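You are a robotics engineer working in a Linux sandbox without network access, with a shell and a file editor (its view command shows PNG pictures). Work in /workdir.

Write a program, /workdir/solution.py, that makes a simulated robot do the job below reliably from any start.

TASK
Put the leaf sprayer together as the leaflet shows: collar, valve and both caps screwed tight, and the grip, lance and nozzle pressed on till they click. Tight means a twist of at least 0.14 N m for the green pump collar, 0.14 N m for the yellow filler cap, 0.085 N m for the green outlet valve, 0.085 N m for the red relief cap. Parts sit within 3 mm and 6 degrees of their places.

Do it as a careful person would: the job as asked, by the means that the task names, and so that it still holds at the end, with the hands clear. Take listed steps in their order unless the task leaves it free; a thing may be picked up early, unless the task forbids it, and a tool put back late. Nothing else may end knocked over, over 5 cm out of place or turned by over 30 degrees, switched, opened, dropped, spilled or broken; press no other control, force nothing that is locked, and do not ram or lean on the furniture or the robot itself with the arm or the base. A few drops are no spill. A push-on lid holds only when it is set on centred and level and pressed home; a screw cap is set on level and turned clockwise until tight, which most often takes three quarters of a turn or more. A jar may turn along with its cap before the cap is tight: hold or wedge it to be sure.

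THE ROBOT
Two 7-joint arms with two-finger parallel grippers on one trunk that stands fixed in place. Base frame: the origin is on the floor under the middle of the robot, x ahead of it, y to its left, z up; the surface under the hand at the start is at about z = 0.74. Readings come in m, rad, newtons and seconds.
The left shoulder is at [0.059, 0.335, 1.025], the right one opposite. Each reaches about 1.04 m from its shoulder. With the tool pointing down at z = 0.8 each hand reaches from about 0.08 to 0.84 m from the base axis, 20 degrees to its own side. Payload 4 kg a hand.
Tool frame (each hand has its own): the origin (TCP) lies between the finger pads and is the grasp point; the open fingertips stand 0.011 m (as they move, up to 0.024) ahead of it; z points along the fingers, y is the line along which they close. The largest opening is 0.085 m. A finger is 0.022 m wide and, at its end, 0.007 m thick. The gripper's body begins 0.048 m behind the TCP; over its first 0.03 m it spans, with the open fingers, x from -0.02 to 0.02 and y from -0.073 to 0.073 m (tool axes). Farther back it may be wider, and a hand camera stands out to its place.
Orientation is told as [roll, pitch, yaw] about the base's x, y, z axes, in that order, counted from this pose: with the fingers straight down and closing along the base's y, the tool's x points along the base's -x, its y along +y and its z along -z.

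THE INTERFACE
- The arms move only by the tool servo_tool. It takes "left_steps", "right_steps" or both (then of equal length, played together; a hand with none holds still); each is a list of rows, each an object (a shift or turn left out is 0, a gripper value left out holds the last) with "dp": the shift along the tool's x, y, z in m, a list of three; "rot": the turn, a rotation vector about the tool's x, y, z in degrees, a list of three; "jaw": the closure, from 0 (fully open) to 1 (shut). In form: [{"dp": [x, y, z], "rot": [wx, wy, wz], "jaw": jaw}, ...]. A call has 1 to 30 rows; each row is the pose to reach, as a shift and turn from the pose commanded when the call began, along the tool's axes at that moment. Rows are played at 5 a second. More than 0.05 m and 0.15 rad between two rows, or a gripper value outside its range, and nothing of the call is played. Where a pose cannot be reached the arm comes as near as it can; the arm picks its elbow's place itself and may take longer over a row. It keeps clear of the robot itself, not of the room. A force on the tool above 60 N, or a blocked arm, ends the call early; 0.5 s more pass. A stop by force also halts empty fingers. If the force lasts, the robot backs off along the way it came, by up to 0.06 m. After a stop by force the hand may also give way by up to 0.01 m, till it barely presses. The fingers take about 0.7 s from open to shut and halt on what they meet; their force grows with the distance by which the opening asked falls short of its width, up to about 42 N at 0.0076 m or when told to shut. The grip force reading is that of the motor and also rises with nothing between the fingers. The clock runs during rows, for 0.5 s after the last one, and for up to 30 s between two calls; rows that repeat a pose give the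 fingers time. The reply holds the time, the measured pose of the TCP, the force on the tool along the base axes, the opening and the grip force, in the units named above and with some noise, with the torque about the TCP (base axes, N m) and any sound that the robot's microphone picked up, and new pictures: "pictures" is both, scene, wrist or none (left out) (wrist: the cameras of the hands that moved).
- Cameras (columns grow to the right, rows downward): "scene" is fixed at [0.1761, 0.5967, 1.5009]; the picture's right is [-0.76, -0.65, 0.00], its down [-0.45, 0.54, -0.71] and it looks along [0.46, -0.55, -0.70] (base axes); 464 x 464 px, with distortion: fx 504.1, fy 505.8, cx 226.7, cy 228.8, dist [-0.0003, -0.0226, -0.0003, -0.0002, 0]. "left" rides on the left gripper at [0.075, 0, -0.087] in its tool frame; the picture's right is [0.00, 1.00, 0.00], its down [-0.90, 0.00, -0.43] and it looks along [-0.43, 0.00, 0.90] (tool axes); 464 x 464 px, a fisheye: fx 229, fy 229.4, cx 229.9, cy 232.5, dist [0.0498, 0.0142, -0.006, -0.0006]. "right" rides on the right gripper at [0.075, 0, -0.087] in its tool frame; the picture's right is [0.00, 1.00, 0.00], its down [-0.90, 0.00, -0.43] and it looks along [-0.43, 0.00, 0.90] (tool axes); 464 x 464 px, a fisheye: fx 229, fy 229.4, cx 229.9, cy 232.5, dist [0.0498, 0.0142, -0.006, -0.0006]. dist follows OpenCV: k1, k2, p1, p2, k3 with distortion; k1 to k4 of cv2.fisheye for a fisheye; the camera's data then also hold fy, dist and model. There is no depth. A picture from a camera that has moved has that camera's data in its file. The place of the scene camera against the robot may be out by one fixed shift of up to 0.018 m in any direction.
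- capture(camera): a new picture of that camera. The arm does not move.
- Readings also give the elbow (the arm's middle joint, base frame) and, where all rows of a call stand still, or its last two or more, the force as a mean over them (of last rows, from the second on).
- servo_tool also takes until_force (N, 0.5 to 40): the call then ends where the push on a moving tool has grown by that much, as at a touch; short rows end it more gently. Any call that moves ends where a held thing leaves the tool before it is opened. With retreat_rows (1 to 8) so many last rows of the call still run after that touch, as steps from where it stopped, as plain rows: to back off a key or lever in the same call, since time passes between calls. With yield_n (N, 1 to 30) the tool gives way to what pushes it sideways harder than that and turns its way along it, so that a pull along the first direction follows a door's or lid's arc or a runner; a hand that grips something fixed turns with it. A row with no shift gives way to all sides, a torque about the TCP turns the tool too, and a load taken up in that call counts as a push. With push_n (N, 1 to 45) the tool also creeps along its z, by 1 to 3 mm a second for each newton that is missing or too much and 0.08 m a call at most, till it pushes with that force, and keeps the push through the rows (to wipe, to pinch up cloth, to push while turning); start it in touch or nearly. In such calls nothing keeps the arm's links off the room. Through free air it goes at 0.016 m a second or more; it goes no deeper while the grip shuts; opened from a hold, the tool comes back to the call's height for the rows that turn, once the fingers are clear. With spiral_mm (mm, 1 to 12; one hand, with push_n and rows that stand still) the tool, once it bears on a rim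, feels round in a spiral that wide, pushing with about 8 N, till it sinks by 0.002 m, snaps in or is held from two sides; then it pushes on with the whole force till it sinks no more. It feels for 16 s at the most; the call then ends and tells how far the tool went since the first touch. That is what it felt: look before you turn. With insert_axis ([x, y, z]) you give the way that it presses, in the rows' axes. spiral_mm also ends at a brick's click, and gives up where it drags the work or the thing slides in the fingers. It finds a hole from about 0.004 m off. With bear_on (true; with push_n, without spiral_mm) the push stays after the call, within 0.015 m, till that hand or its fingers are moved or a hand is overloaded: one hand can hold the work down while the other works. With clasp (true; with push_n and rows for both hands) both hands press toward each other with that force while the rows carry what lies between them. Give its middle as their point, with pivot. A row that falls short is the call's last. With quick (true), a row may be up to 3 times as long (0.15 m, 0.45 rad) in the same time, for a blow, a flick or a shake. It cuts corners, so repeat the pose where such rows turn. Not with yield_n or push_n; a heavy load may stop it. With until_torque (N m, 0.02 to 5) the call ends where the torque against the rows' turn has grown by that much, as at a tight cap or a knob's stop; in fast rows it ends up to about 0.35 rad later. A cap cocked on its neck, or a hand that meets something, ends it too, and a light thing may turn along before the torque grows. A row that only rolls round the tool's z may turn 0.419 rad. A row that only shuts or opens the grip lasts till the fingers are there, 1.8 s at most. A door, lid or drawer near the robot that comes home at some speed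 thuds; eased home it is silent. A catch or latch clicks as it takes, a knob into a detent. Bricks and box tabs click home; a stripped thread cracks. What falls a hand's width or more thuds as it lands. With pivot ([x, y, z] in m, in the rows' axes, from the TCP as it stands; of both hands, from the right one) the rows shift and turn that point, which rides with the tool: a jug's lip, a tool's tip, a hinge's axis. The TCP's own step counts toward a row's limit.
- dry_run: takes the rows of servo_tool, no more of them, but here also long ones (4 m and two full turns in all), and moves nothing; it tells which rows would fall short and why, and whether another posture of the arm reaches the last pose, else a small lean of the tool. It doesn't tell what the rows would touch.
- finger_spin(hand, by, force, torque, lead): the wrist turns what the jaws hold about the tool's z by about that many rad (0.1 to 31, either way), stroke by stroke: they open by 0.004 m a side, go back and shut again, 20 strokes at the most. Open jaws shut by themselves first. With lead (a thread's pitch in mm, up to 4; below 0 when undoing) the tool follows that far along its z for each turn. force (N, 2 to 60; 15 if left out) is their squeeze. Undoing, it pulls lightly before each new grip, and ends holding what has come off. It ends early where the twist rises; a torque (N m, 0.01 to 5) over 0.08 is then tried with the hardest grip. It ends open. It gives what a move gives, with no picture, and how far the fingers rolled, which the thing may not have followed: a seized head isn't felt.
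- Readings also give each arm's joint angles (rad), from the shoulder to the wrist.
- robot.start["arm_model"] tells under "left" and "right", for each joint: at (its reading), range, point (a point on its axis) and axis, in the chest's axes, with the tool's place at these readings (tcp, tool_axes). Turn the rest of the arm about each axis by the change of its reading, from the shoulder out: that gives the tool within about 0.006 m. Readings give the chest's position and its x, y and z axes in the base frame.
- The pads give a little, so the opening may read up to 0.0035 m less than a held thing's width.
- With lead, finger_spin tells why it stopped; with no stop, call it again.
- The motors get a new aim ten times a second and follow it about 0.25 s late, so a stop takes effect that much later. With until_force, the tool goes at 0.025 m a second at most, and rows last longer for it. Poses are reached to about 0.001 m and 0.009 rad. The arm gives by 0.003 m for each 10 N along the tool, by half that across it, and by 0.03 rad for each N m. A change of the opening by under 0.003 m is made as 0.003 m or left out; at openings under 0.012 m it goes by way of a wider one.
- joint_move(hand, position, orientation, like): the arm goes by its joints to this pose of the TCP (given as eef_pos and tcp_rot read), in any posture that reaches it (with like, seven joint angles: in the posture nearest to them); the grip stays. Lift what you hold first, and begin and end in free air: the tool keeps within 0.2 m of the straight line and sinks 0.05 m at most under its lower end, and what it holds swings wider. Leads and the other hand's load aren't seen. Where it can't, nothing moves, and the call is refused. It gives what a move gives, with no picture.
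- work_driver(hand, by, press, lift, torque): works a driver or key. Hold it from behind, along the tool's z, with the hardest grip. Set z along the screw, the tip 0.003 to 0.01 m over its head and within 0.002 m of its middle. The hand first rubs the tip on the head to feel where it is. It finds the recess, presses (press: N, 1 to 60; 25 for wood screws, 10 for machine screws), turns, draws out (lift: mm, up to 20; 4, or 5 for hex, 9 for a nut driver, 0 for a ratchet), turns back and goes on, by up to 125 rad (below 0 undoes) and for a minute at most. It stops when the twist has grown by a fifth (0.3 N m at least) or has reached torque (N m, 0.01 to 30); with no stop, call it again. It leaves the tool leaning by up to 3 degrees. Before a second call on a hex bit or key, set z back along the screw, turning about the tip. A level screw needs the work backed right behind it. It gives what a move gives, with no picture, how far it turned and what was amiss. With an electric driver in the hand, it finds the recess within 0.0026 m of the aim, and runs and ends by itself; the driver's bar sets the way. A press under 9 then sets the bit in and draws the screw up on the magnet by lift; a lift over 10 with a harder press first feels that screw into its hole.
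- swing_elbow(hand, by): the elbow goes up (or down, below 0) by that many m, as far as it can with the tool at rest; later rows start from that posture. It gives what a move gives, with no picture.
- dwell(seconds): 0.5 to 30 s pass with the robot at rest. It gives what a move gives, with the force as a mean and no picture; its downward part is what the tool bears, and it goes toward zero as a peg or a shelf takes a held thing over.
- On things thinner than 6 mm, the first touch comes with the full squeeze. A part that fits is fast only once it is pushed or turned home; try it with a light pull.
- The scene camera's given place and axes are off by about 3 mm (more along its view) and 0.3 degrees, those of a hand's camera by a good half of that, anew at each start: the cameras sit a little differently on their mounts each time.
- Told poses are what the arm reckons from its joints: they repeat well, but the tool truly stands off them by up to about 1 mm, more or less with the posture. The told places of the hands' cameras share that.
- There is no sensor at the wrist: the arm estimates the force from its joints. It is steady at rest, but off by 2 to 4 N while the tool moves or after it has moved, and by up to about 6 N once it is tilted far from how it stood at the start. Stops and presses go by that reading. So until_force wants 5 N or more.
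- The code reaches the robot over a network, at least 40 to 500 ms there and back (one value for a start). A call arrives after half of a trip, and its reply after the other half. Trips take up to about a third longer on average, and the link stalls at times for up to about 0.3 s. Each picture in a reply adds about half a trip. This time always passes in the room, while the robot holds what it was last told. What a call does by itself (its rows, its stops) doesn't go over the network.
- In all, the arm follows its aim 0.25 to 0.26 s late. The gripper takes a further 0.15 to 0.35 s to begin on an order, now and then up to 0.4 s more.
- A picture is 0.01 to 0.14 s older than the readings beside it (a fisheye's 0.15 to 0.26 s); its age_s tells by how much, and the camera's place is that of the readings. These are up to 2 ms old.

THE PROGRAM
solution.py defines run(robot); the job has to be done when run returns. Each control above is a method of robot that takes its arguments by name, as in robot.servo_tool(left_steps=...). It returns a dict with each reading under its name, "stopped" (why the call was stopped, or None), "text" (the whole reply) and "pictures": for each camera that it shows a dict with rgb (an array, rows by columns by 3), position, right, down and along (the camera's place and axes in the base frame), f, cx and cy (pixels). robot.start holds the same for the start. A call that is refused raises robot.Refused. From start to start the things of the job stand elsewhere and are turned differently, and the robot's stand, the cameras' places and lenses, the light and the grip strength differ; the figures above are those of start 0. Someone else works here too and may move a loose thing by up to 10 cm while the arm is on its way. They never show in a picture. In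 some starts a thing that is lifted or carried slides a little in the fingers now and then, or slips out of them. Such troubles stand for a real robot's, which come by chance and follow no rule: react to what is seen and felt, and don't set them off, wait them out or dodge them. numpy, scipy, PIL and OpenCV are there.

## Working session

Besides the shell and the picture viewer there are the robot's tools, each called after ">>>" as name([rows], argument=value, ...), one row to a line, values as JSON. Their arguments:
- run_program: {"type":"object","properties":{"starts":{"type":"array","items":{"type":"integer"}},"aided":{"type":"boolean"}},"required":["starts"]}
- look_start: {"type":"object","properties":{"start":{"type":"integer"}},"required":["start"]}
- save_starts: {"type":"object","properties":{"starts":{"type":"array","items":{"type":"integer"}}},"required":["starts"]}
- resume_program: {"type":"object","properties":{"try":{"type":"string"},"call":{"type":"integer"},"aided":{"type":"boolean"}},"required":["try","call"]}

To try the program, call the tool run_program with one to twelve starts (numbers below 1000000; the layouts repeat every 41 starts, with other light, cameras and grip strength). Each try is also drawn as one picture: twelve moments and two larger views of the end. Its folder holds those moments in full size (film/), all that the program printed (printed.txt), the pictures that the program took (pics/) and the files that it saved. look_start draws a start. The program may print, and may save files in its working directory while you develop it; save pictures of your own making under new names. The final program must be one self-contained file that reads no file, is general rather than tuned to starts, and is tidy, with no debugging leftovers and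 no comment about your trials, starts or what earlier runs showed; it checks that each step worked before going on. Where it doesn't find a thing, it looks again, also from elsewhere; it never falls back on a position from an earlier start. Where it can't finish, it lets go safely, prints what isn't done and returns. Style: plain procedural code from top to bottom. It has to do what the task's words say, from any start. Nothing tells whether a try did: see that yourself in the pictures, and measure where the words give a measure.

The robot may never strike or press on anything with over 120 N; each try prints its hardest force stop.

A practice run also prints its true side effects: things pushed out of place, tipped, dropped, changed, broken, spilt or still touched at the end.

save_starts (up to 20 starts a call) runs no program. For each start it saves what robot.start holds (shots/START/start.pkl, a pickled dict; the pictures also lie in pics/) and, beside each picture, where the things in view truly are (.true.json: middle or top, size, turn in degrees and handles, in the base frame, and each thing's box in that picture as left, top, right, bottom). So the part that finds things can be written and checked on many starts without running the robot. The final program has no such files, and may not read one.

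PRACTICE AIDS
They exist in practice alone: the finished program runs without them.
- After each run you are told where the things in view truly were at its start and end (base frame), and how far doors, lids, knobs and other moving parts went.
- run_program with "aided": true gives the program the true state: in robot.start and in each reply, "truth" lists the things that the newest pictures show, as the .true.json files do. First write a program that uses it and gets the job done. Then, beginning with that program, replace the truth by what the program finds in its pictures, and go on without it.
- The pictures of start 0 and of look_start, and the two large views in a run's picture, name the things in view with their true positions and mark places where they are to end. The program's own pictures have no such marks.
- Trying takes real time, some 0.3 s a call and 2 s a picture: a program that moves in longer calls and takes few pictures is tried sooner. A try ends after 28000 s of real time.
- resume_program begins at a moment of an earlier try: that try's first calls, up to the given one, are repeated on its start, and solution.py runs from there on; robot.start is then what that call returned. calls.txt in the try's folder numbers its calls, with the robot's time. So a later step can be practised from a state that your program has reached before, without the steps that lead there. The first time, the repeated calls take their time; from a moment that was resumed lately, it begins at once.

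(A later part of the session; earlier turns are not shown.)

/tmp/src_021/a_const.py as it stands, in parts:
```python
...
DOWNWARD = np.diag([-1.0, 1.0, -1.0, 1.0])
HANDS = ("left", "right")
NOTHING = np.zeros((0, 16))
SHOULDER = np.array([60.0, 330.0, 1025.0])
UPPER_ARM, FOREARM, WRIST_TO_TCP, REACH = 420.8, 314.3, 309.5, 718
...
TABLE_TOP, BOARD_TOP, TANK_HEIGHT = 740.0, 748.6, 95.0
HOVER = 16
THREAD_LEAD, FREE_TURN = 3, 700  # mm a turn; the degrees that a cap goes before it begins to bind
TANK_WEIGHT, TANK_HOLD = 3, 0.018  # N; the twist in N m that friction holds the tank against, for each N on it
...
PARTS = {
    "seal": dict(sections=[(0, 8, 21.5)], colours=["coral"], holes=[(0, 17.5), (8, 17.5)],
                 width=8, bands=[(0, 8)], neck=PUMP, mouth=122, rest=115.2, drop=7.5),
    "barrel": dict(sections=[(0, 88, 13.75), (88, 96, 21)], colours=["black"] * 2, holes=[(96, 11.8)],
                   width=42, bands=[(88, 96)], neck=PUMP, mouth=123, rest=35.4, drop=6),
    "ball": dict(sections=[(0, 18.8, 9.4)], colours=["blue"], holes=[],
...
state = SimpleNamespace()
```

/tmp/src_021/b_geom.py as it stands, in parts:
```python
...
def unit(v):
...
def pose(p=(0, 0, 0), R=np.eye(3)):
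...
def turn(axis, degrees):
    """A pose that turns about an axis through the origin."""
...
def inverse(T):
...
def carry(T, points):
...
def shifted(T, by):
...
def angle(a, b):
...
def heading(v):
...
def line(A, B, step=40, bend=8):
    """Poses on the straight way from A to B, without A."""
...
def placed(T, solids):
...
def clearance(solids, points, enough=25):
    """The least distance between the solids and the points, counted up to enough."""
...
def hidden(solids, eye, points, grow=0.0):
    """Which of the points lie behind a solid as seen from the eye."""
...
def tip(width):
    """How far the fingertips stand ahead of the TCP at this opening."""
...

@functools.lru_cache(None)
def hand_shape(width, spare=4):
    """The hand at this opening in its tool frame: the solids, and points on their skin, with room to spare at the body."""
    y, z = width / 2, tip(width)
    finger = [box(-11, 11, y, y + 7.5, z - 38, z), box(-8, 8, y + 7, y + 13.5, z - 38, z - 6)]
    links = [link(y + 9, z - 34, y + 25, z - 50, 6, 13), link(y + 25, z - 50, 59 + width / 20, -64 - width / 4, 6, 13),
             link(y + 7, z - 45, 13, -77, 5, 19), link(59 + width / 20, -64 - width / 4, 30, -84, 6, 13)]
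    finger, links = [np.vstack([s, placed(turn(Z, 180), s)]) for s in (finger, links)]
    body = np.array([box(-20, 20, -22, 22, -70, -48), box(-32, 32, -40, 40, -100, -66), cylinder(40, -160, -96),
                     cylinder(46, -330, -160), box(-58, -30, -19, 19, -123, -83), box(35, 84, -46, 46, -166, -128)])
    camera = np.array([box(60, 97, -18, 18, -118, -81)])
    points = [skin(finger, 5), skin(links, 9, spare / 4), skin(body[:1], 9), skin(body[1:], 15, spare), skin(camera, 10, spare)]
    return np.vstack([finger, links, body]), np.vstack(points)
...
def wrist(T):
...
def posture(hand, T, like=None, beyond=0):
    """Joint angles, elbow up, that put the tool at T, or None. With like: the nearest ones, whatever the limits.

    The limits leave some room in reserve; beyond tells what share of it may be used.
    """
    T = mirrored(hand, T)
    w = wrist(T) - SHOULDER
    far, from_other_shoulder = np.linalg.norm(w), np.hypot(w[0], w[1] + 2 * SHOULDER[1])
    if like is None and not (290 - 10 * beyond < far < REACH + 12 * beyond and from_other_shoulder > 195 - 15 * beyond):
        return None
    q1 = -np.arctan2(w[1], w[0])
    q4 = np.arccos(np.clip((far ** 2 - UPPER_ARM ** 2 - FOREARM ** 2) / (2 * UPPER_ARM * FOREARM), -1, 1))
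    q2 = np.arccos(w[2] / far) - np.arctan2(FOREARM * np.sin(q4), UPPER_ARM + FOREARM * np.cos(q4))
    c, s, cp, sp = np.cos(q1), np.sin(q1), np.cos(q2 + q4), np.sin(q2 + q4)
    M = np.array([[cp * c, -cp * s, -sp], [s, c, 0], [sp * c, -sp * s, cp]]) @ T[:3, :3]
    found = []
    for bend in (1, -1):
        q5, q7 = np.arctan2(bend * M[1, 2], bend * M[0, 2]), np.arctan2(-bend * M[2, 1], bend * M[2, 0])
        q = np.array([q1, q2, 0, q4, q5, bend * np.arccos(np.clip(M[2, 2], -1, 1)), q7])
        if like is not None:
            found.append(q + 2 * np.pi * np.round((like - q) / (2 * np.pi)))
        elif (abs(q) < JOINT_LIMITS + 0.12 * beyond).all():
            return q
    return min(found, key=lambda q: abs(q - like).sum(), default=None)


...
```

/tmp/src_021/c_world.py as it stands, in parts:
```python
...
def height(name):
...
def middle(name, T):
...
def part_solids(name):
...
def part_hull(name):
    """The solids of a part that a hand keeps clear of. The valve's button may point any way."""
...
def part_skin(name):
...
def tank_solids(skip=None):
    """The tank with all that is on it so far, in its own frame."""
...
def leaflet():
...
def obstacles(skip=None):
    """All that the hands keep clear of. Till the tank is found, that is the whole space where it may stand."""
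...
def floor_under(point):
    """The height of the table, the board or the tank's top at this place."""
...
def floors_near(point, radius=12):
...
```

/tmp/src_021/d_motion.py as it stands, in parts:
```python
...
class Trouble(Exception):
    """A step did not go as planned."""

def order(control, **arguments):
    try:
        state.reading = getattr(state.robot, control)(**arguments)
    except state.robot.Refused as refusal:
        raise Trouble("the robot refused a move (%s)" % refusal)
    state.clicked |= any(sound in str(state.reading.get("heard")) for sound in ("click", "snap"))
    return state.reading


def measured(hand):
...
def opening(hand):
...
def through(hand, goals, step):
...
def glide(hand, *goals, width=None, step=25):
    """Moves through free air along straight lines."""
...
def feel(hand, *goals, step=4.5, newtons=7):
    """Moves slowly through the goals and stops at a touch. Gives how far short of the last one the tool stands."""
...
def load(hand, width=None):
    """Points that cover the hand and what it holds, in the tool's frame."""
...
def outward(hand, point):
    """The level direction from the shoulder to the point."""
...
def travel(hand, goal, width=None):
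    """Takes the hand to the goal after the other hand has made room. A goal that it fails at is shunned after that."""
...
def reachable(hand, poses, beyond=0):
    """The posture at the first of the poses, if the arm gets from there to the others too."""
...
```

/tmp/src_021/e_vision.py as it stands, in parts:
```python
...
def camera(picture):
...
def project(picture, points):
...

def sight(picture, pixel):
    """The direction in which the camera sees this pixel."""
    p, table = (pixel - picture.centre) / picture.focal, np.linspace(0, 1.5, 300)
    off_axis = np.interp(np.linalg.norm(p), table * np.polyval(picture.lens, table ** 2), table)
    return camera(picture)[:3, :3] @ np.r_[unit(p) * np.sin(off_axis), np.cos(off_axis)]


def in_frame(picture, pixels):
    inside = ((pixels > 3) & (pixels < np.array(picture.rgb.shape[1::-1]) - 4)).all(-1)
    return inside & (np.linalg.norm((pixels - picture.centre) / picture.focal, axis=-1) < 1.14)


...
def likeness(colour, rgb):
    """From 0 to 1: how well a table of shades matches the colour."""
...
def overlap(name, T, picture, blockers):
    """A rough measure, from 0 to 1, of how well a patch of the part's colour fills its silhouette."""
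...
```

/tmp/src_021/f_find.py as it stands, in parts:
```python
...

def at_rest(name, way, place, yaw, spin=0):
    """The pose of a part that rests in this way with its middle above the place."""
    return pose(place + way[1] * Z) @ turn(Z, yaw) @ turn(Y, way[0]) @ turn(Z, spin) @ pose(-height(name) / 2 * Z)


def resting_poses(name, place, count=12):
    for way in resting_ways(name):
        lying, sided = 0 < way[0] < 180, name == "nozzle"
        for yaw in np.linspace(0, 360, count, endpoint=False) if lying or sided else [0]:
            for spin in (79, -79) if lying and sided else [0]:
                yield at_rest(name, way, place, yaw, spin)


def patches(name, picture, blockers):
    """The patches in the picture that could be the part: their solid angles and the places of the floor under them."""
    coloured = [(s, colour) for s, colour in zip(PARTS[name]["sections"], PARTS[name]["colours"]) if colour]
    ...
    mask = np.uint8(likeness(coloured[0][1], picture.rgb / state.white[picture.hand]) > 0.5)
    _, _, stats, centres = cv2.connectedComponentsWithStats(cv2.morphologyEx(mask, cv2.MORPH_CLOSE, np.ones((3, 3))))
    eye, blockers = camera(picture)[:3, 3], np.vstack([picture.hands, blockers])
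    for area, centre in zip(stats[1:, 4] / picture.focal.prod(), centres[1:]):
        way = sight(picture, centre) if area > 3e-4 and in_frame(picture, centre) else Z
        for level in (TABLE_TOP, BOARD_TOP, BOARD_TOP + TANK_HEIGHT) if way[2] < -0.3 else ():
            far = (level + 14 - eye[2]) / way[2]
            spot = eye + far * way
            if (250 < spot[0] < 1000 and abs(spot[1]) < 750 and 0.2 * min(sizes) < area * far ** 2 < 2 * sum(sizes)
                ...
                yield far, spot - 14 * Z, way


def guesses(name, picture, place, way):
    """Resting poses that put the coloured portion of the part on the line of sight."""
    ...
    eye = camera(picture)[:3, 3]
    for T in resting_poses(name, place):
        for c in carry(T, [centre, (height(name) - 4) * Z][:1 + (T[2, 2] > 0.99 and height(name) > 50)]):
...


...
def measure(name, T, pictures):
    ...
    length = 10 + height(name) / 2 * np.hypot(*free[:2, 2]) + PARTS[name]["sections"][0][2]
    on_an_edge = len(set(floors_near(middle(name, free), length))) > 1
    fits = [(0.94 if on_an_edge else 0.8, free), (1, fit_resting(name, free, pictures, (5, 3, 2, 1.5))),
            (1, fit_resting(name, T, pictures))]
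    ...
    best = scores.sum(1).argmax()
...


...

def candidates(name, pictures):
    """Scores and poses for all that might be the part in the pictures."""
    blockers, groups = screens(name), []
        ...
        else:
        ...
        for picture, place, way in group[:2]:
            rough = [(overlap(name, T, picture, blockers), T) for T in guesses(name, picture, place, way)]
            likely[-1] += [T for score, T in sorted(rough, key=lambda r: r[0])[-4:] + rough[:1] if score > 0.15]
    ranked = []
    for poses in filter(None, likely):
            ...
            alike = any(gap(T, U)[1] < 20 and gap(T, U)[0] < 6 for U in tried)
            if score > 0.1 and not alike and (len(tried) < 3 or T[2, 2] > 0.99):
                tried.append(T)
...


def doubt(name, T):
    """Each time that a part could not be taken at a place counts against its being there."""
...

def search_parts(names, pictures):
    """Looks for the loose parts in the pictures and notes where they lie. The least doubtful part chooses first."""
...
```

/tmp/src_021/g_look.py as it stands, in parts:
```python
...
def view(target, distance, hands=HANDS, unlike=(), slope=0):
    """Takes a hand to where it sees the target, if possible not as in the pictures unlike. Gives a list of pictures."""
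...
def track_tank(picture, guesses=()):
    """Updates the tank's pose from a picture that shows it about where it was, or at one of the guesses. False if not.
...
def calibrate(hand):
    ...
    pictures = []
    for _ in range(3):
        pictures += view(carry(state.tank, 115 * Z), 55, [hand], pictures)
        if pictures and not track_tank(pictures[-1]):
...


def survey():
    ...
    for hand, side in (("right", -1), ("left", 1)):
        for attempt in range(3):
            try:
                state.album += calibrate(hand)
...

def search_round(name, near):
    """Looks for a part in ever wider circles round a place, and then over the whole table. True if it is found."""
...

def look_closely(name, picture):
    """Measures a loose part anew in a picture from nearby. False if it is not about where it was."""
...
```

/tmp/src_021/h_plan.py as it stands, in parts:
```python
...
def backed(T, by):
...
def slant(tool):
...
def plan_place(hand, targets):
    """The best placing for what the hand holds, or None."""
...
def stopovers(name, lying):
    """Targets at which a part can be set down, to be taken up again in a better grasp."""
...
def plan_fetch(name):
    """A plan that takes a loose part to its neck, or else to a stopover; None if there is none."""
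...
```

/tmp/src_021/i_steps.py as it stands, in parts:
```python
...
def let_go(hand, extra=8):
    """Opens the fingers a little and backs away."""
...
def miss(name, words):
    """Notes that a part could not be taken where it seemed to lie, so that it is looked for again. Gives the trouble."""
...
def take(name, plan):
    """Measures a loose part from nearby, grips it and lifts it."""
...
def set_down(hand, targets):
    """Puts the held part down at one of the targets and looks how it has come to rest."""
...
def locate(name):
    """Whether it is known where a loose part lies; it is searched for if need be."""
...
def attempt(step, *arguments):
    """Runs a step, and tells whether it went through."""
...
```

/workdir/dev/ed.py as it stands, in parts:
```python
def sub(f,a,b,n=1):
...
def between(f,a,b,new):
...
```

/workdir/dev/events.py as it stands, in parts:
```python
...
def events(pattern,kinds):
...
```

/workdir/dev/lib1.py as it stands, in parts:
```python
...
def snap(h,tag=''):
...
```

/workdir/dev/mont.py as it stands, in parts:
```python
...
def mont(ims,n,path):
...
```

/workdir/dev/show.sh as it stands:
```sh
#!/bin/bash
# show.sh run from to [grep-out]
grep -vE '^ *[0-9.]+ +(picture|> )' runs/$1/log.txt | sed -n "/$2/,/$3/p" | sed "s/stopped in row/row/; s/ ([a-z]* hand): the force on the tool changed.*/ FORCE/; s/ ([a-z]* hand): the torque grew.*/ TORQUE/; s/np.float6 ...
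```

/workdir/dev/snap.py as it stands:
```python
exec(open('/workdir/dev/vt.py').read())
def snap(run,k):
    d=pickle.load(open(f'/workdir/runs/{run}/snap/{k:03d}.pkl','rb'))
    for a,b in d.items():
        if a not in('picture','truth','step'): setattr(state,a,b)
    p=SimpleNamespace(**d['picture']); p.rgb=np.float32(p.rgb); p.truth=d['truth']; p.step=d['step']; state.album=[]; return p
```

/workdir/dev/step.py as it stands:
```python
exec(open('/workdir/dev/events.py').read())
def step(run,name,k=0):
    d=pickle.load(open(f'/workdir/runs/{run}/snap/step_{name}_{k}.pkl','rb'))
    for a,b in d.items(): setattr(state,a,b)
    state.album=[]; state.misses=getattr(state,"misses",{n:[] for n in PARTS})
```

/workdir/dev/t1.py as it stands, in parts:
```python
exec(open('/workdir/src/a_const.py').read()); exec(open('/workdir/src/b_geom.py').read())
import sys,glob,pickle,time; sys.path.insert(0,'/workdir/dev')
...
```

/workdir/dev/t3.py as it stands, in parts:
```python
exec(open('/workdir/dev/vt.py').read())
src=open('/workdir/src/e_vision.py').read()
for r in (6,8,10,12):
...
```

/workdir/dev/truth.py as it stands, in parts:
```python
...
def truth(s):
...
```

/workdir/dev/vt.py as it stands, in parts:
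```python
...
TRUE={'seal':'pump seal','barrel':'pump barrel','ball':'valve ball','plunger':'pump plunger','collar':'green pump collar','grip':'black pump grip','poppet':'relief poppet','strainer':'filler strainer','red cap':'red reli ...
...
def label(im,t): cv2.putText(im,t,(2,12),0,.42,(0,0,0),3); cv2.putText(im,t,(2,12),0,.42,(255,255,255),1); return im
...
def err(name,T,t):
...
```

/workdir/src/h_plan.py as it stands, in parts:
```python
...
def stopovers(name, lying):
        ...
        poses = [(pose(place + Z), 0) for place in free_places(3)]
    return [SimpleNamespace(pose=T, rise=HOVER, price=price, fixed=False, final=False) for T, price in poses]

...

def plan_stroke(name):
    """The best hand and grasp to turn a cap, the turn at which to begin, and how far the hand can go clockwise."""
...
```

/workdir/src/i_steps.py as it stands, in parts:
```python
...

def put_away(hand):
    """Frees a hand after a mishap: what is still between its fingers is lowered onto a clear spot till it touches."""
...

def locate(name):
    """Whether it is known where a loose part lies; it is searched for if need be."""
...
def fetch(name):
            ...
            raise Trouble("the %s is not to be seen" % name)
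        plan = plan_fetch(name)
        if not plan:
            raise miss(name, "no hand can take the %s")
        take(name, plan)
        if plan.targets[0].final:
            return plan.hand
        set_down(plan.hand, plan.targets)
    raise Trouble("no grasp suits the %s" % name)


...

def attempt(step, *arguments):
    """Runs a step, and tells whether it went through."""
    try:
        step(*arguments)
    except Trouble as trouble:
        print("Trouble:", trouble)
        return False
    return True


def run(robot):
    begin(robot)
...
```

View /tmp/m.png

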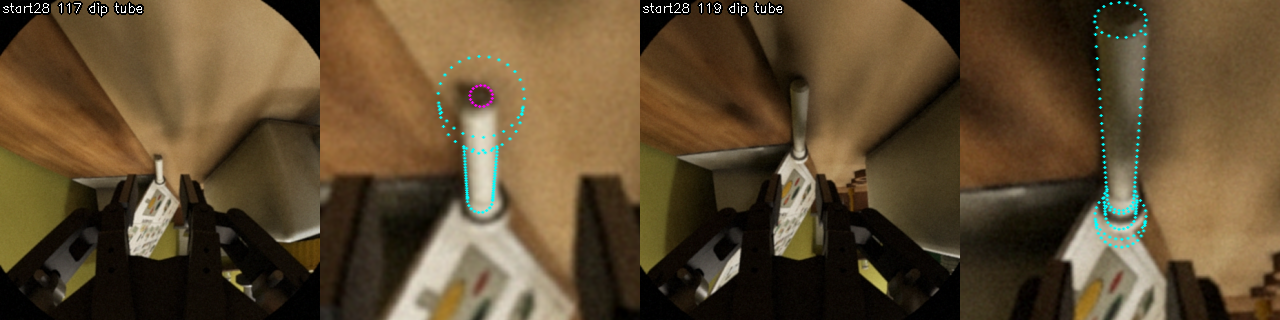

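```bash
cd /workdir && python dev/final.py '021_*' | cut -c1-200; dev/show.sh 021_start25 'DEV DROP dip' 'MOUNT valve' | grep -vE "track_tank|search_parts missing \['" | cut -c1-150 | head -48
```

```text
021_start11 13 ball [-0.5, 0.9, 0.0] tilt 15 grip [1.4, -1.6, -0.1] tilt 1 nozyaw 0 [726, 727, 726, 720] tank -19.0 ['END real 2380 cpu 166']
021_start14 14 ball [1.4, -1.6, 0.0] tilt 8 nozyaw 4 nozzle [0.8, -1.5, 0.4] tilt 1 [728, 739, 724, 722] tank -19.0 ['END real 2609 cpu 174']
021_start16 15 ball [0.3, -1.2, 0.0] tilt 30 nozyaw 1 [727, 740, 724, 714] tank -16.0 ['END real 2557 cpu 182']
021_start21 6 ball [-20.1, 823.2, -788.0] tilt 112 [726] tank -5.0 ['END real 1697 cpu 368']
021_start23 15 ball [0.3, -0.3, 0.0] tilt 91 plunger [-1.9, 0.0, -0.1] tilt 1 grip [-2.2, 1.0, -0.1] tilt 1 nozyaw 1 [730, 726, 724, 754] tank -18.0 ['END real 2411 cpu 167']
021_start24 15 ball [-0.0, -1.6, 0.0] tilt 70 grip [2.1, 1.3, -0.1] tilt 1 nozyaw -1 [726, 718, 724, 708] tank -20.0 ['END real 2560 cpu 192']
021_start25 14 nozyaw 0 [732, 732, 724, 746] tank -15.0 ['END real 2416 cpu 196']
021_start27 15 ball [-1.8, -0.6, 0.0] tilt 5 nozyaw 0 [731, 734, 726, 727] tank -21.0 ['END real 2339 cpu 167']
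021_start28 10 seal [-1.9, 0.2, 0.4] tilt 0 ball [-1.9, 0.2, 0.0] tilt 13 [728, 724, 731] tank -13.0 ['END real 2218 cpu 177']
021_start4 15 seal [-0.2, 0.7, 0.4] tilt 180 ball [0.1, -0.3, 0.0] tilt 4 grip [-0.5, 1.7, -0.1] tilt 1 nozyaw 1 [735, 728, 724, 732] tank -16.0 ['END real 2527 cpu 174']
 694.4 DEV DROP dip tube
 694.4 TROUBLE in travel the right hand was stopped on its way
 694.4 TROUBLE in insert the right hand was stopped on its way
 696.0 #369 r 1 p [99.3 -106.5 272.7] sl 0 yaw 16.6 F [0.3 -0.7 0.9] Tz -0.17 w 8.0 
 697.6 #370 r 4 p [98.8 -106.3 318. ] sl 0 yaw 16.7 F [0.6 -0.4 1.1] Tz -0.04 w 8.0 
 700.0 #371 r 7 p [11.7 -13.4 225.8] sl 0 yaw 30.2 F [-0.5 -1.2 2.1] Tz -0.23 w 8.0 
 700.0 === MOUNT dip tube call 372
 702.4 #373 r 6 p [105.9 -123.5 189.7] sl 0 yaw 10.1 F [-0.7 -0.5 1. ] Tz 0.06 w 8.0 
 702.4 search_parts missing []
 702.4 plan_move None cpu 2.9
 702.4 plan_move right slant 3 lean 90 w 19+16 cpu 2.6
 710.9 #375 r 5 p [112.1 -110. 78.9] sl 3 yaw 3.8 F [-0.8 -0.9 1.8] Tz -0.09 w 34.8 
 710.9 look_closely True sup 0.73 err [-0.4 1.6 -0.1] tilt 87/87
 714.4 #377 r 11 uf7 p [112.5 -107.4 34.3] sl 3 yaw 3.9 F [0.7 -2.2 1.3] Tz 0.05 w 34.8 
 715.7 #378 r 1 p [112.2 -107.4 34.1] sl 3 yaw 3.9 F [0.5 -1.1 1.6] Tz -0.03 w 17.6 
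 717.2 #379 r 4 p [112.3 -106.5 68.9] sl 3 yaw 3.9 F [1.8 -1.7 1.5] Tz -0.05 w 17.6 
 724.7 #380 r 29 p [-97.4 -136.1 255.7] sl 77 yaw -170.8 F [-1.8 0. -0.7] Tz 0.31 w 17.6 
 729.4 #381 r 24 p [-236.3 4.2 299.4] sl 90 yaw -76.7 F [2.1 1.2 0.1] Tz -0.03 w 17.6 
 731.0 #382 r 1 p [-236.9 3.5 339.2] sl 90 yaw -76.6 F [-0.1 1.5 -0.2] Tz -0.02 w 17.6 
 732.0 #383 joint r 0 p [-236.6 5.3 339. ] sl 90 yaw -76.6 F [0. 2.4 -0.8] Tz -0.30 w 17.6 
 732.9 #384 r 7 p [-236.1 4.9 312.7] sl 90 yaw -76.7 F [1.8 1.5 -0.2] Tz -0.06 w 17.6 
 732.9 TROUBLE in travel the right hand does not get to its place
 732.9 TROUBLE in set_down the right hand does not get to its place
 732.9 TROUBLE in travel the right hand does not reach its place
 734.5 #385 r 1 p [-236.1 4.6 312.8] sl 90 yaw -76.7 F [1.4 2.1 0.5] Tz -0.19 w 25.6 HEARD thud 
 735.8 #386 r 4 p [-271.5 -9.5 314.3] sl 90 yaw -76.7 F [2.4 1.1 -0.1] Tz 0.07 w 25.6 
 735.8 TROUBLE in put_away the right hand does not reach its place
 735.8 TROUBLE in recover the right hand does not reach its place
 735.8 === MOUNT dip tube call 386
 737.5 #387 r 23 p [-243.1 -37.7 306.3] sl 88 yaw -87.4 F [1.6 1.9 0.4] Tz -0.16 w 25.6 
 738.4 #388 r 7 p [-242.9 -37.6 306.1] sl 88 yaw -87.4 F [1.6 2. 0.4] Tz -0.17 w 25.6 
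 739.9 #389 r 1 p [-243. -38. 308.3] sl 88 yaw -87.3 F [1.2 1. -1. ] Tz 0.03 w 25.6 
 747.5 #390 joint r 0 p [-197.3 17.6 306.1] sl 0 yaw 90.3 F [0.4 0.1 2.2] Tz 0.04 w 25.6 
 749.1 #391 r 5 p [-196.9 17.6 182.5] sl 0 yaw 89.8 F [-0.1 0. 1.6] Tz 0.04 w 25.6 
 749.1 search_parts missing []
 749.1 plan_move right slant 31 lean 56 w 19+16 cpu 2.2
 755.5 #393 r 13 p [-295.4 187.4 57.9] sl 31 yaw 35.0 F [-1.1 0.2 0.2] Tz 0.15 w 34.8 
 755.5 look_closely True sup 0.75 err [-0.9 1. 0.2] tilt 87/87
 758.7 #395 r 10 uf7 p [-279.3 172.8 19. ] sl 31 yaw 35.0 F [-0.8 -0.6 0.8] Tz 0.29 w 34.8 
 760.0 #396 r 1 p [-279. 172.7 18.8] sl 31 yaw 35.0 F [-0.6 -0.8 0.8] Tz 0.29 w 17.6 
 761.5 #397 r 4 p [-279.3 173.6 54.4] sl 31 yaw 35.0 F [-0.2 1.2 0.6] Tz -0.03 w 17.6 
 767.8 #398 r 25 p [43.9 -15.6 243.6] sl 56 yaw 20.5 F [-0.8 0.1 1.3] Tz -0.10 w 17.6 
 767.8 look_in_hand sup 0.48 moved [0.2 0.4 -0. ] [0. 0. 0.] err [0.6 0.1 1.1] tilt 0/0 | before err [0.3 -0.2 0.9] tilt 0/0
 774.6 #400 r 30 uf7 p [44.7 -15.1 147.2] sl 56 yaw 20.7 F [0.9 -0.5 0.3] Tz -0.06 w 17.6 STOP row 28 FORCE
 774.6 lower z 30.8
 776.1 #401 r 4 p [45. -16.5 142.9] sl 56 yaw 20.7 F [-0.6 -0.3 1.4] Tz -0.25 w 17.6 
 776.1 feel_for_hole [-0.5 -0.7 -0. ]
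 777.9 #402 r 4 uf7 p [44.7 -15.6 133.2] sl 56 yaw 20.7 F [-0.9 -0.3 1.3] Tz -0.27 w 17.6 STOP row 4 FORCE
```

```bash
cd /workdir && cat > /tmp/q.py <<'EOF'
exec(open('/workdir/dev/step.py').read())
rows=[]
for f in sorted(glob.glob('/workdir/runs/02[01]_*/snap/[0-9]*.pkl'))[::3]:
    d=pickle.load(open(f,'rb')); state.reading=d['reading']; h=d['picture']['hand']; w=wrist(measured(h)); rows.append((np.hypot(*w[:2]),*w,h=='left'))
r=np.array(sorted(rows)); print(r[:12].round(), len(r))
run='021_start28'; ims=[]
for k in (115,116,121,122,123,124,125,126):
    p=snap(run,k); t=p.truth.get('dip tube'); c=project(p,np.array([809,-98,754.]))
    if not in_frame(p,c): continue
    x,y=int(c[0]),int(c[1]); l=likeness('white',p.rgb/state.white[p.hand])
    ims.append(label(cv2.resize(np.pad(np.uint8(p.rgb)[:,:,::-1],((70,70),(70,70),(0,0)))[y:y+140,x:x+140],(250,250)),str(k)))
    ims.append(cv2.cvtColor(cv2.resize(np.uint8(255*np.pad(l,70)[y:y+140,x:x+140]),(250,250)),cv2.COLOR_GRAY2BGR))
mont(ims,4,'/tmp/m.png')
EOF
python /tmp/q.py; grep -A1 "#384 " runs/021_start25/stops.txt | head -3
```

```text
[[ 236.  227.   64. 1000.    1.]
 [ 263.  240.  107. 1017.    0.]
 [ 265.  190. -185.  921.    1.]
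 [ 313.  295. -103.  905.    1.]
 [ 338.  325.  -93. 1109.    1.]
 [ 343.  313. -139. 1240.    0.]
 [ 344.  335.  -80. 1116.    1.]
 [ 357.  355.   44. 1239.    1.]
 [ 370.  370.   -4. 1239.    0.]
 [ 370.  370.   -5. 1239.    0.]
 [ 370.  370.   -6. 1240.    0.]
 [ 371.  371.   -4. 1240.    0.]] 1106
```

View /tmp/m.png

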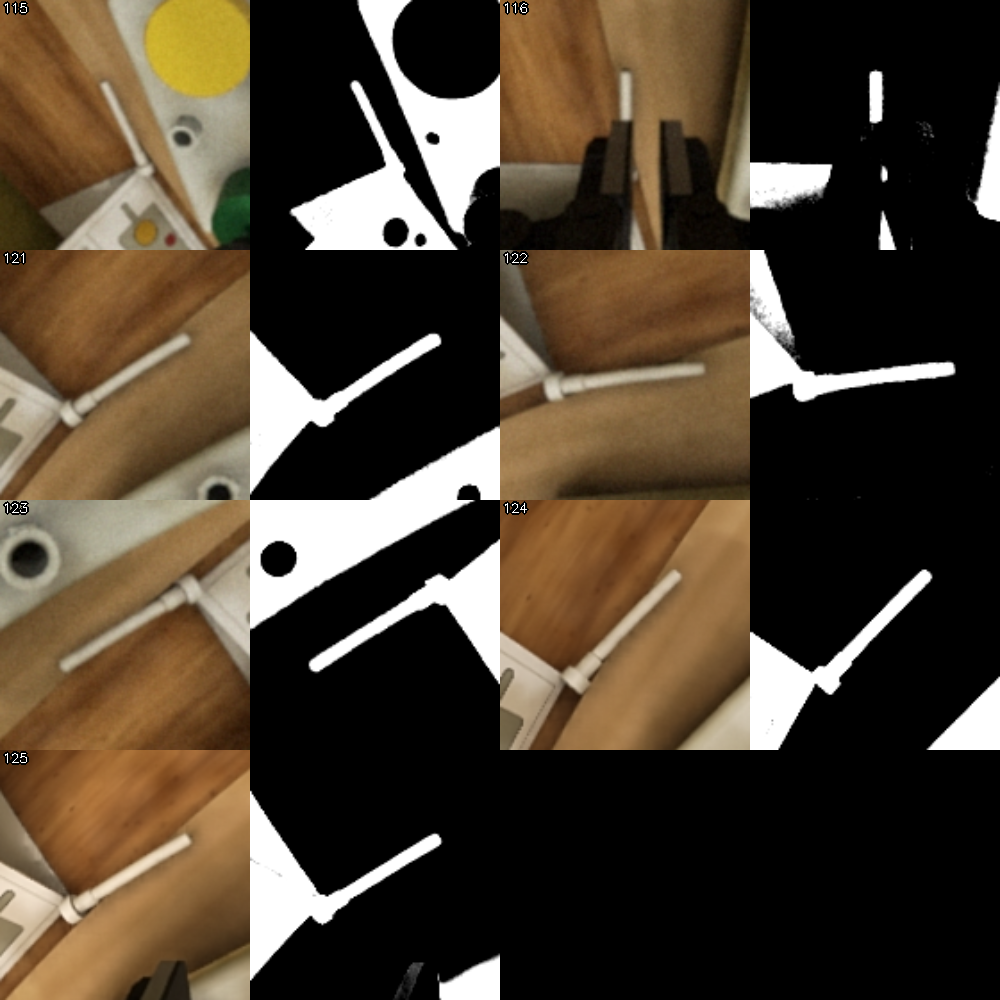

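```bash
cd /workdir && cat dev/mc.py; cat > /tmp/e1.py <<'EOF'
exec(open('/workdir/dev/ed.py').read())
sub('src/b_geom.py','''    far, from_other_shoulder = np.linalg.norm(w), np.hypot(w[0], w[1] + 2 * SHOULDER[1])
    if like is None and not (290 - 10 * beyond < far < REACH + 12 * beyond and from_other_shoulder > 195 - 15 * beyond):
''','''    far, from_body = np.linalg.norm(w), np.hypot(w[0], w[1] - np.clip(w[1], -2 * SHOULDER[1], -SHOULDER[1] / 2))
    if like is None and not (290 - 10 * beyond < far < REACH + 12 * beyond and from_body > 150 - 15 * beyond + 45 * (w[1] < -500)):
''') if 0 else None
sub('src/b_geom.py','''    far, from_other_shoulder = np.linalg.norm(w), np.hypot(w[0], w[1] + 2 * SHOULDER[1])
    if like is None and not (290 - 10 * beyond < far < REACH + 12 * beyond and from_other_shoulder > 195 - 15 * beyond):
''','''    far = np.linalg.norm(w)
    from_body = min(np.hypot(*wrist(T)[:2]), np.hypot(w[0], w[1] + 2 * SHOULDER[1]))  # the trunk and the other shoulder
    if like is None and not (290 - 10 * beyond < far < REACH + 12 * beyond and from_body > 195 - 15 * beyond):
''')
between('src/e_vision.py','def sight(picture, pixel):','def in_frame','''def sight(picture, pixels):
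    """The directions in which the camera sees these pixels."""
    p, table = (pixels - picture.centre) / picture.focal, np.linspace(0, 1.5, 300)
    off_axis = np.interp(np.linalg.norm(p, axis=-1, keepdims=True), table * np.polyval(picture.lens, table ** 2), table)
    return np.concatenate([unit(p) * np.sin(off_axis), np.cos(off_axis)], -1) @ camera(picture)[:3, :3].T


''')
f='src/f_find.py'
between(f,'@functools.lru_cache(None)\ndef resting_ways','def at_rest','''@functools.lru_cache(None)
def resting_ways(name, leaning=False):
    """The ways in which a part can rest on a flat top, or also lean on something: its tilt, and the height of its middle."""
    z, r = np.array([(s[k], s[2 - 3 * k]) for s in PARTS[name]["sections"] for k in (0, 1)]).T
    tilts = np.radians(np.arange(181))[:, None]
    above = (r * np.sin(tilts) - (z - np.average(z, weights=r ** 2)) * np.cos(tilts)).max(1)
    low = [0] if name in ("ball", "seal") else list(np.flatnonzero(above == ndimage.minimum_filter1d(above, 9)))
    low += [25, 45, 65, 115, 135, 155] if leaning and name != "ball" else []
    return [(int(t), (r * np.sin(tilts[t]) - (z - height(name) / 2) * np.cos(tilts[t])).max()) for t in low]


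''')
sub(f,'''def resting_poses(name, place, count=12):
    for way in resting_ways(name):
        lying, sided = 0 < way[0] < 180, name == "nozzle"
        for yaw in np.linspace(0, 360, count, endpoint=False) if lying or sided else [0]:
''','''def resting_poses(name, place, leaning):
    for way in resting_ways(name, leaning):
        lying, sided = 0 < way[0] < 180, name == "nozzle"
        for yaw in range(0, 360, 30) if lying or sided else [0]:
''')
sub(f,'''    _, _, stats, centres = cv2.connectedComponentsWithStats(cv2.morphologyEx(mask, cv2.MORPH_CLOSE, np.ones((3, 3))))
    eye, blockers = camera(picture)[:3, 3], np.vstack([picture.hands, blockers])
''','''    eye, blockers = camera(picture)[:3, 3], np.vstack([picture.hands, blockers])
    if coloured[0][1] == "white":
        white_things = np.vstack([leaflet(), placed(state.tank, tank_solids()[:2])])
        mask[mask > 0] = ~hidden(white_things, eye, eye + 900 * sight(picture, np.argwhere(mask)[:, ::-1]), 2)
    _, _, stats, centres = cv2.connectedComponentsWithStats(cv2.morphologyEx(mask, cv2.MORPH_CLOSE, np.ones((3, 3))))
''')
sub(f,'"""The patches in the picture that could be the part: their solid angles and the places of the floor under them."""','"""The patches in the picture that could be the part: how far they are, the floor under them, and their directions."""')
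sub(f,'''def guesses(name, picture, place, way):''','''def guesses(name, picture, place, way, leaning):''')
sub(f,'for T in resting_poses(name, place):','for T in resting_poses(name, place, leaning):')
sub(f,'''def candidates(name, pictures):
    """Scores and poses for all that might be the part in the pictures."""''','''def candidates(name, pictures, leaning):
    """Scores and poses for all that might be the part in the pictures. With leaning, odd poses are tried too."""''')
sub(f,'''            rough = [(overlap(name, T, picture, blockers), T) for T in guesses(name, picture, place, way)]
            likely[-1] += [T for score, T in sorted(rough, key=lambda r: r[0])[-4:] + rough[:1] if score > 0.15]
''','''            rough = [(overlap(name, T, picture, blockers), T) for T in guesses(name, picture, place, way, leaning)]
            likely[-1] += [T for score, T in sorted(rough, key=lambda r: r[0])[-4 - 6 * leaning:] + rough[:1] if score > 0.15]
''')
sub(f,'(len(tried) < 3 or T[2, 2] > 0.99)','(len(tried) < 3 + 3 * leaning or T[2, 2] > 0.99)')
sub(f,'''    on_an_edge = len(set(floors_near(middle(name, free), length))) > 1
    fits = [(0.94 if on_an_edge else 0.8, free),''','''    propped = len(set(floors_near(middle(name, free), length))) > 1 or (
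        clearance(blockers, carry(free, part_skin(name))) < 3 and free[2, 2] < 0.97)
    fits = [(0.94 if propped else 0.8, free),''')
between(f,'def search_parts(names, pictures):','        leads = ','''def clashes(name, T):
    """Whether another loose part lies where this one would."""
    taken = np.vstack([NOTHING] + [placed(P, part_solids(n)) for n, P in state.loose.items()])
    return clearance(taken, carry(T, part_skin(name))) < -3 or clearance(taken, middle(name, T)[None]) < 2


def search_parts(names, pictures):
    """Looks for the loose parts in the pictures and notes where they lie. The least doubtful part chooses first."""
    found = {}
    for name in names:
        options = [(score - doubt(name, T), T) for score, T in candidates(name, pictures, len(names) == 1)]
        found[name] = sorted(options, key=lambda c: -c[0])
    while True:
        for name, options in found.items():
            options[:] = [(score, T) for score, T in options if score > 0.42 and name not in state.loose and not clashes(name, T)]
''')
between('src/g_look.py','def search_round(name, near):','def look_closely','''def spot(name, place, distance):
    """Looks at a place, not as in the last picture, and searches the last pictures for a part. True if it is found."""
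    pictures = view((*place[:2], floor_under(place)), distance, unlike=state.album[-1:])
    state.album += pictures
    if pictures:
        track_tank(pictures[0])
    search_parts([name], state.album[-3:])
    return name in state.loose


def search_round(name, near):
    """Looks for a part in ever wider circles round a place. True if it is found, and seen again from elsewhere."""
    state.loose.pop(name, None)
    state.album, state.lost[name] = [], near
    places = [near] * 2 + [carry(state.board, (x, y, 0)) for x in (-150, 110, -300) for y in (-330, -110, 110, 330)]
    for place in sorted(places, key=lambda p: np.linalg.norm(p - near)):
        if spot(name, place, 190) and spot(name, middle(name, state.loose.pop(name)), 130):
            return True
    state.misses[name] = []
    return False


''')
f='src/i_steps.py'
between(f,'def put_away(hand):','def locate(name):','''def lay_down(hand, lying):
    """Lowers what a hand holds onto a clear spot till it touches."""
    name = state.held[hand][0]
    place = plan_place(hand, stopovers(name, lying))
    if place is None:
        raise Trouble("the %s cannot be set down in this grasp" % name)
    travel(hand, shifted(place.tool, place.target.rise * Z))
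    feel(hand, shifted(place.tool, -Z))


def put_away(hand):
    """Frees a hand after a mishap: what is still between its fingers is set down first."""
    for lying in (False, True, False, True):
        if opening(hand) < 2 or attempt(lay_down, hand, lying):
            break
    name, H = state.held[hand]
    state.lost[name] = middle(name, measured(hand) @ H)
    let_go(hand)


def push_clear(name):
    """Pushes a part out of a tight spot with the shut fingers."""
    push = plan_push(name)
    if push is None:
        raise miss(name, "no hand can take the %s")
    travel(push.hand, backed(push.start, 45), 0)
    if feel(push.hand, push.start) < 2.5:
        feel(push.hand, push.end)
    glide(push.hand, backed(measured(push.hand), 45))
    state.lost[name] = middle(name, state.loose.pop(name)) + (push.end - push.start)[:3, 3] / 2


''')
between(f,'        plan = plan_fetch(name)\n','    raise Trouble("no grasp suits','''        plan = plan_fetch(name)
        if not plan:
            push_clear(name)
            continue
        take(name, plan)
        if plan.targets[0].final:
            return plan.hand
        set_down(plan.hand, plan.targets)
''')
sub(f,'''    for attempt in range(3):
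        if not locate''','''    for _ in range(4):
        if not locate''')
sub(f,'''    for attempt in range(3):
        place = plan_place''','''    for _ in range(3):
        place = plan_place''')
between(f,'def attempt(step, *arguments):','def run(robot):','')
sub('src/d_motion.py','''def order(control, **arguments):''','''def attempt(step, *arguments):
    """Runs a step, and tells whether it went through."""
    try:
        step(*arguments)
    except Trouble as trouble:
        print("Trouble:", trouble)
        return False
    return True


def order(control, **arguments):''')
sub('src/g_look.py','        for attempt in range(3):\n            try:','        for _ in range(3):\n            try:')
f='src/h_plan.py'
sub(f,'pose=T, rise=HOVER, price=price','pose=T, rise=2 * HOVER, price=price')
sub(f,'''def plan_stroke(name):''','''def pushing_tools(hand, point, way, own):
    """Poses of the shut hand, upright ones first, with its fingertips just behind a part and as low as the point."""
    points = hand_shape(0, 1)[1]
    for lean, swing_by, yaw in itertools.product((0, 22, 44), (0, 50, -50), range(0, 360, 45)):
        T = turn(turn(Z, swing_by)[:3, :3] @ np.cross(outward(hand, point), Z), lean) @ turn(Z, heading(way) + yaw) @ DOWNWARD
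        T = pose(point) @ T @ pose(-tip(0) * Z)
        T = shifted(T, (point[2] - carry(T, points)[:, 2].min()) * Z)
        if (lean or not swing_by) and posture(hand, shifted(T, -20 * way), beyond=0.8) is not None:
            starts = (shifted(T, -back * way) for back in range(12, 90, 3))
            yield from itertools.islice((U for U in starts if clearance(own, carry(U, points), 2) > 1.5), 1)


def plan_push(name):
    """The hand, and its first and last pose, to push a part to where it lies freer and nearer; None if there is no way."""
    P, solids, points = state.loose[name], obstacles(name), hand_shape(0, 1)[1]
    body, own, centre = carry(P, part_skin(name)), placed(P, part_hull(name)), middle(name, P)
    room = min(clearance(solids, body + 2 * Z), 1.5) - 1
    ways = [turn(Z, a)[:3, 0] for a in range(0, 360, 15)]
    ways = [way for way in ways if all(clearance(solids, body + 2 * Z + far * way) > room for far in (8, 20, 35, PUSH))]
    merits = [clearance(solids[2:], body + PUSH * way, 60) - np.hypot(*(centre + PUSH * way - 500 * X)[:2]) / 3 for way in ways]
    for way in (ways[k] for k in np.argsort(merits)[::-1]):
        for share, up, hand in itertools.product((0.5, 0.15, 0.85), (2.5, 11), HANDS):
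            point = np.r_[carry(P, share * height(name) * Z)[:2], body[:, 2].min() + up]
            for start in pushing_tools(hand, point, way, own) if point[2] < body[:, 2].max() - 4 else ():
                end = shifted(start, (PUSH + 3) * way)
                tools = [backed(start, 45), backed(start, 20), start, *line(start, end, 12), backed(end, 45)]
                if (reachable(hand, tools, 0.8) is not None and clearance(own, carry(backed(start, 20), points), 2) > 1
                        and all(clearance(solids, carry(T, points), 2) > 1.2 for T in tools)):
                    return SimpleNamespace(hand=hand, start=start, end=end)
    return None


def plan_stroke(name):''')
sub('src/a_const.py','HOVER = 16\n','HOVER, PUSH = 16, 50  # how high above its neck a part is looked at; how far one is pushed out of a tight spot\n')
EOF
python /tmp/e1.py
```

```text
"""Monte Carlo of the planner on shuffled layouts (and on parts dropped anywhere): mc.py mode from to"""
import sys; ARGS=sys.argv[1:]; sys.argv=sys.argv[:1]
exec(open('/workdir/dev/sim.py').read())
LAY=[]
for n in range(41):
    t=TR.truth(n); k=np.array(t['sprayer tank']['centre'][:2])*1000+[0,25.5]
    LAY.append((k,{a:(np.array(t[b]['centre'][:2])*1000-k,t[b]['tilt']) for a,b in TRUE.items() if b in t}))
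def drop(n,c,way,yaw): return at_rest(n,way,np.r_[c[:2],floor_under(c)],yaw,rng.choice([79,-79]))
def survey():
    state.tank=state.board=pose([*LAY[rng.integers(41)][0],BOARD_TOP]); park('left'); park('right'); state.at_work='left'
    for n in sorted(TRUE,key=lambda n:-height(n)):
        while True:
            L=LAY[rng.integers(41)][1]
            if n not in L: continue
            xy,tilt=L[n]; stand=min(np.hypot(xy[0]-s[0],xy[1]-s[1]) for s in STANDS)<3
            c=carry(state.board,[*(xy+(0 if stand else rng.uniform(-20,20,2))),0])
            way=min(resting_ways(n),key=lambda w:abs(w[0]-tilt*(n!='ball')))
            T=drop(n,c,way,rng.uniform(0,360)); O=obstacles(n)
            if stand or clearance(O[1:2],carry(T,part_skin(n)),2)>-1 and clearance(O[2:],carry(T,part_skin(n)))>GAP: break
        state.loose[n]=T
_pf=plan_fetch
def plan_fetch(n):
    r=_pf(n)
    if not r: F.notes.append('NONE %s at %s tilt %.0f'%(n,carry(inverse(state.tank),middle(n,state.loose[n])).round(),angle(state.loose[n][:3,2],Z)))
    return r
_pm=plan_move
def plan_move(n,c,t,b):
    r=_pm(n,c,t,b)
    if r and b: F.notes.append(('BOLD ' if c is grasps(n) else 'ODD ')+n)
    return r
def screw(n): state.tight.add(n); state.mounted[n][2,3]=PARTS[n]['home']
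GAP=14
if ARGS[0]=='drop':
    _m=mount
    def mount(n):
        if n in state.loose and n not in F.dropped:
            F.dropped.add(n); a=middle(n,state.loose[n]); b=carry(state.tank,[*PARTS[n]['neck'],0])
            while True:
                c=a+(b-a)*rng.uniform(0,1)+rng.normal(0,50,3); ways=resting_ways(n); lying=[w for w in ways if 0<w[0]<180]
                ways=lying if lying and (height(n)>45 or rng.random()<.6) else ways
                T=drop(n,c,ways[rng.integers(len(ways))],rng.uniform(0,360)); O=obstacles(n)
                if clearance(O[1:],carry(T,part_skin(n)),2)>-1: break
            state.loose[n]=T
        try: _m(n)
        except Trouble as e:
            F.notes.append('FAIL %s: %s'%(n,e)); F.fails[n]=F.fails.get(n,0)+1
            if n in state.loose and F.fails[n]<3 and not state.held: return
            for h in list(state.held): state.held.pop(h); set_jaws(h,70)
            state.loose.pop(n,None); state.mounted[n]=on_neck(n,PARTS[n].get('home',PARTS[n]['rest'])); state.tight.add(n); F.notes.append('GAVEUP '+n)
for a in range(int(ARGS[1]),int(ARGS[2])):
    rng=np.random.default_rng(a); t=time.time(); F=Fake(0); F.moved=[]; F.dropped=set(); F.fails={}; print('== case',a,flush=True); run(F)
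    notes=[x for i,x in enumerate(F.notes) if (i==0 or x[:12]!=F.notes[i-1][:12]) and not any(w in x for w in('lean','LIMIT','seal HIT'))]
    print('  tank',state.tank[:2,3],'cpu %.0f jm %d'%(time.time()-t,F.jm),notes,flush=True)
```

```bash
cd /workdir && sed -i 's/low += \[25, 45, 65, 115, 135, 155\]/low += [25, 45, 65, 90, 115, 135, 155]/' src/f_find.py && cat > dev/mc_push.py <<'EOF'
"""Parts dropped near the tank: can they be taken, or pushed clear? mc_push.py seed count"""
exec(open('/workdir/dev/step.py').read())
rng=np.random.default_rng(int(sys.argv[1])); runs=[r.split('/')[-1] for r in sorted(glob.glob('/workdir/runs/020_start*')) if 'start15' not in r]; tally=[0,0,0]
for case in range(int(sys.argv[2])):
    n=str(rng.choice(list(PARTS))); run=str(rng.choice(runs)); step(run,n); state.shunned={h:[] for h in HANDS}; state.loose.pop(n,None); O=obstacles(n)
    while True:
        c=carry(state.tank,[rng.uniform(-110,190),rng.uniform(-190,150),0]); ways=resting_ways(n); lying=[w for w in ways if 0<w[0]<180]
        ways=lying if lying and (height(n)>45 or rng.random()<.6) else ways
        T=at_rest(n,ways[rng.integers(len(ways))],np.r_[c[:2],floor_under(c)],rng.uniform(0,360),rng.choice([79,-79]))
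        if clearance(O[1:],carry(T,part_skin(n)),2)>-.5 and (clearance(O[2:],carry(T,part_skin(n)))<15 or c[0]>790): break
    state.loose[n]=T; out=[]
    for k in range(4):
        if plan_fetch(n): out.append('ok'); break
        t=time.time(); p=plan_push(n)
        if not p: out.append('NO PUSH %.0fs'%(time.time()-t)); break
        d=unit((p.end-p.start)[:3,3])*PUSH; U=shifted(state.loose[n],d); U[2,3]+=floor_under(middle(n,U))-floor_under(middle(n,state.loose[n])); state.loose[n]=U
        out.append('push %s slant %.0f %.0fs'%((d@state.tank[:3,:3])[:2].round(),slant(p.start),time.time()-t))
    tally[0 if out==['ok'] else 1 if out[-1]=='ok' else 2]+=1
    if out!=['ok']: print(run[4:],n,carry(inverse(state.tank),middle(n,T)).round(),'tilt %.0f'%angle(T[:3,2],Z),out,flush=True)
print(tally)
EOF
export OMP_NUM_THREADS=1 OPENBLAS_NUM_THREADS=1; (timeout 560 python dev/mc_push.py 1 45 > /tmp/x/p1.txt 2>&1 & timeout 560 python dev/mc_push.py 2 45 > /tmp/x/p2.txt 2>&1; wait); cat /tmp/x/p1.txt /tmp/x/p2.txt | cut -c1-200
```

```text
start36 filter [127.  68.   8.] tilt 90 ['push [  4. -50.] slant 44 1s', 'push [  4. -50.] slant 44 1s', 'ok']
start2 nozzle [ 46. -85. 107.] tilt 90 ['push [ -1. -50.] slant 22 0s', 'push [-26. -43.] slant 22 42s', 'ok']
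start2 plunger [ 165. -137.   -0.] tilt 93 ['push [ -0. -50.] slant 22 0s', 'push [ -0. -50.] slant 22 0s', 'push [ 0. 50.] slant 22 0s', 'push [ -0. -50.] slant 22 0s']
start17 nozzle [-80. -37.  13.] tilt 90 ['push [-27.  42.] slant 44 37s', 'ok']
start36 nozzle [124.  95.  12.] tilt 90 ['push [ -9. -49.] slant 22 4s', 'push [ 17. -47.] slant 44 11s', 'ok']
start13 seal [ -39. -134.    4.] tilt 0 ['push [-13. -48.] slant 44 4s', 'ok']
```

```bash
cd /workdir && export OMP_NUM_THREADS=1 OPENBLAS_NUM_THREADS=1; cat > dev/e_round.py <<'EOF'
"""Replays the single-part searches of logged runs against the truth. e_round.py pattern"""
exec(open('/workdir/dev/events.py').read())
if len(sys.argv)>2: exec(open(sys.argv[2]).read())
n_ok=n_all=0
for p in events(sys.argv[1],['search_parts']):
    n=p.step
    if not n or n in state.mounted or n=='' or len(state.album)>3: continue
    t=p.truth.get(TRUE[n]); state.misses={m:[] for m in PARTS}; state.loose.pop(n,None)
    t0=time.time(); search_parts([n],state.album[-3:]); n_all+=1
    if n in state.loose and t:
        e,a,b=err(n,state.loose[n],t)
        if np.linalg.norm(e)>4.5+2*(n=='valve') or abs(a-b)>9 and n not in('ball','seal'): print(p.run,p.k,n,'WRONG',e,'%.0f/%d'%(a,b),len(state.album),'%.0fs'%(time.time()-t0),flush=True)
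        else: n_ok+=1
    elif t or n in state.loose: print(p.run,p.k,n,'MISSED' if t else 'FALSE',t and np.array(t['centre']).tolist(),t and t['tilt'],len(state.album),flush=True)
print(n_ok,n_all)
EOF
(timeout 560 python dev/e_round.py '021_start2*' > /tmp/x/r1.txt 2>&1 & timeout 560 python dev/e_round.py '021_start[14]*' > /tmp/x/r2.txt 2>&1; wait); cat /tmp/x/r1.txt /tmp/x/r2.txt | cut -c1-160
```

```text
start21 25 ball MISSED [0.71, 0.832, 0.009] 112 1
start21 71 poppet WRONG [ 2.6 -0.2  9.6] 171/46 1 2s
start21 77 poppet WRONG [ 180.  -176.7  107.7] 120/46 1 3s
start21 80 poppet WRONG [343.5 127.2  -3.5] 90/46 1 4s
start21 81 poppet WRONG [212.9  98.5  11.7] 140/46 2 6s
start21 82 poppet WRONG [212.9  98.5  11.7] 140/46 3 9s
start21 87 poppet MISSED [0.504, 0.105, 0.753] 46 1
start21 88 poppet MISSED [0.504, 0.105, 0.753] 46 2
start21 89 poppet MISSED [0.504, 0.105, 0.753] 46 3
start24 25 ball MISSED [0.657, 0.022, 0.758] 73 1
start25 120 valve MISSED [0.45, -0.456, 0.755] 94 1
start25 153 filter WRONG [-2.5 -2.5  0.5] 90/74 1 1s
start28 122 dip tube MISSED [0.809, -0.098, 0.754] 90 1
41 54
start11 74 red cap WRONG [-0.6 -1.3  4.4] 21/0 1 1s
start14 32 plunger WRONG [  4.6 -63.   46.4] 23/94 1 3s
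start16 137 lance WRONG [64.2 -4.2 27.2] 148/92 1 2s
start4 122 dip tube WRONG [-195.6   90.7   -9.1] 139/0 1 1s
19 23
```

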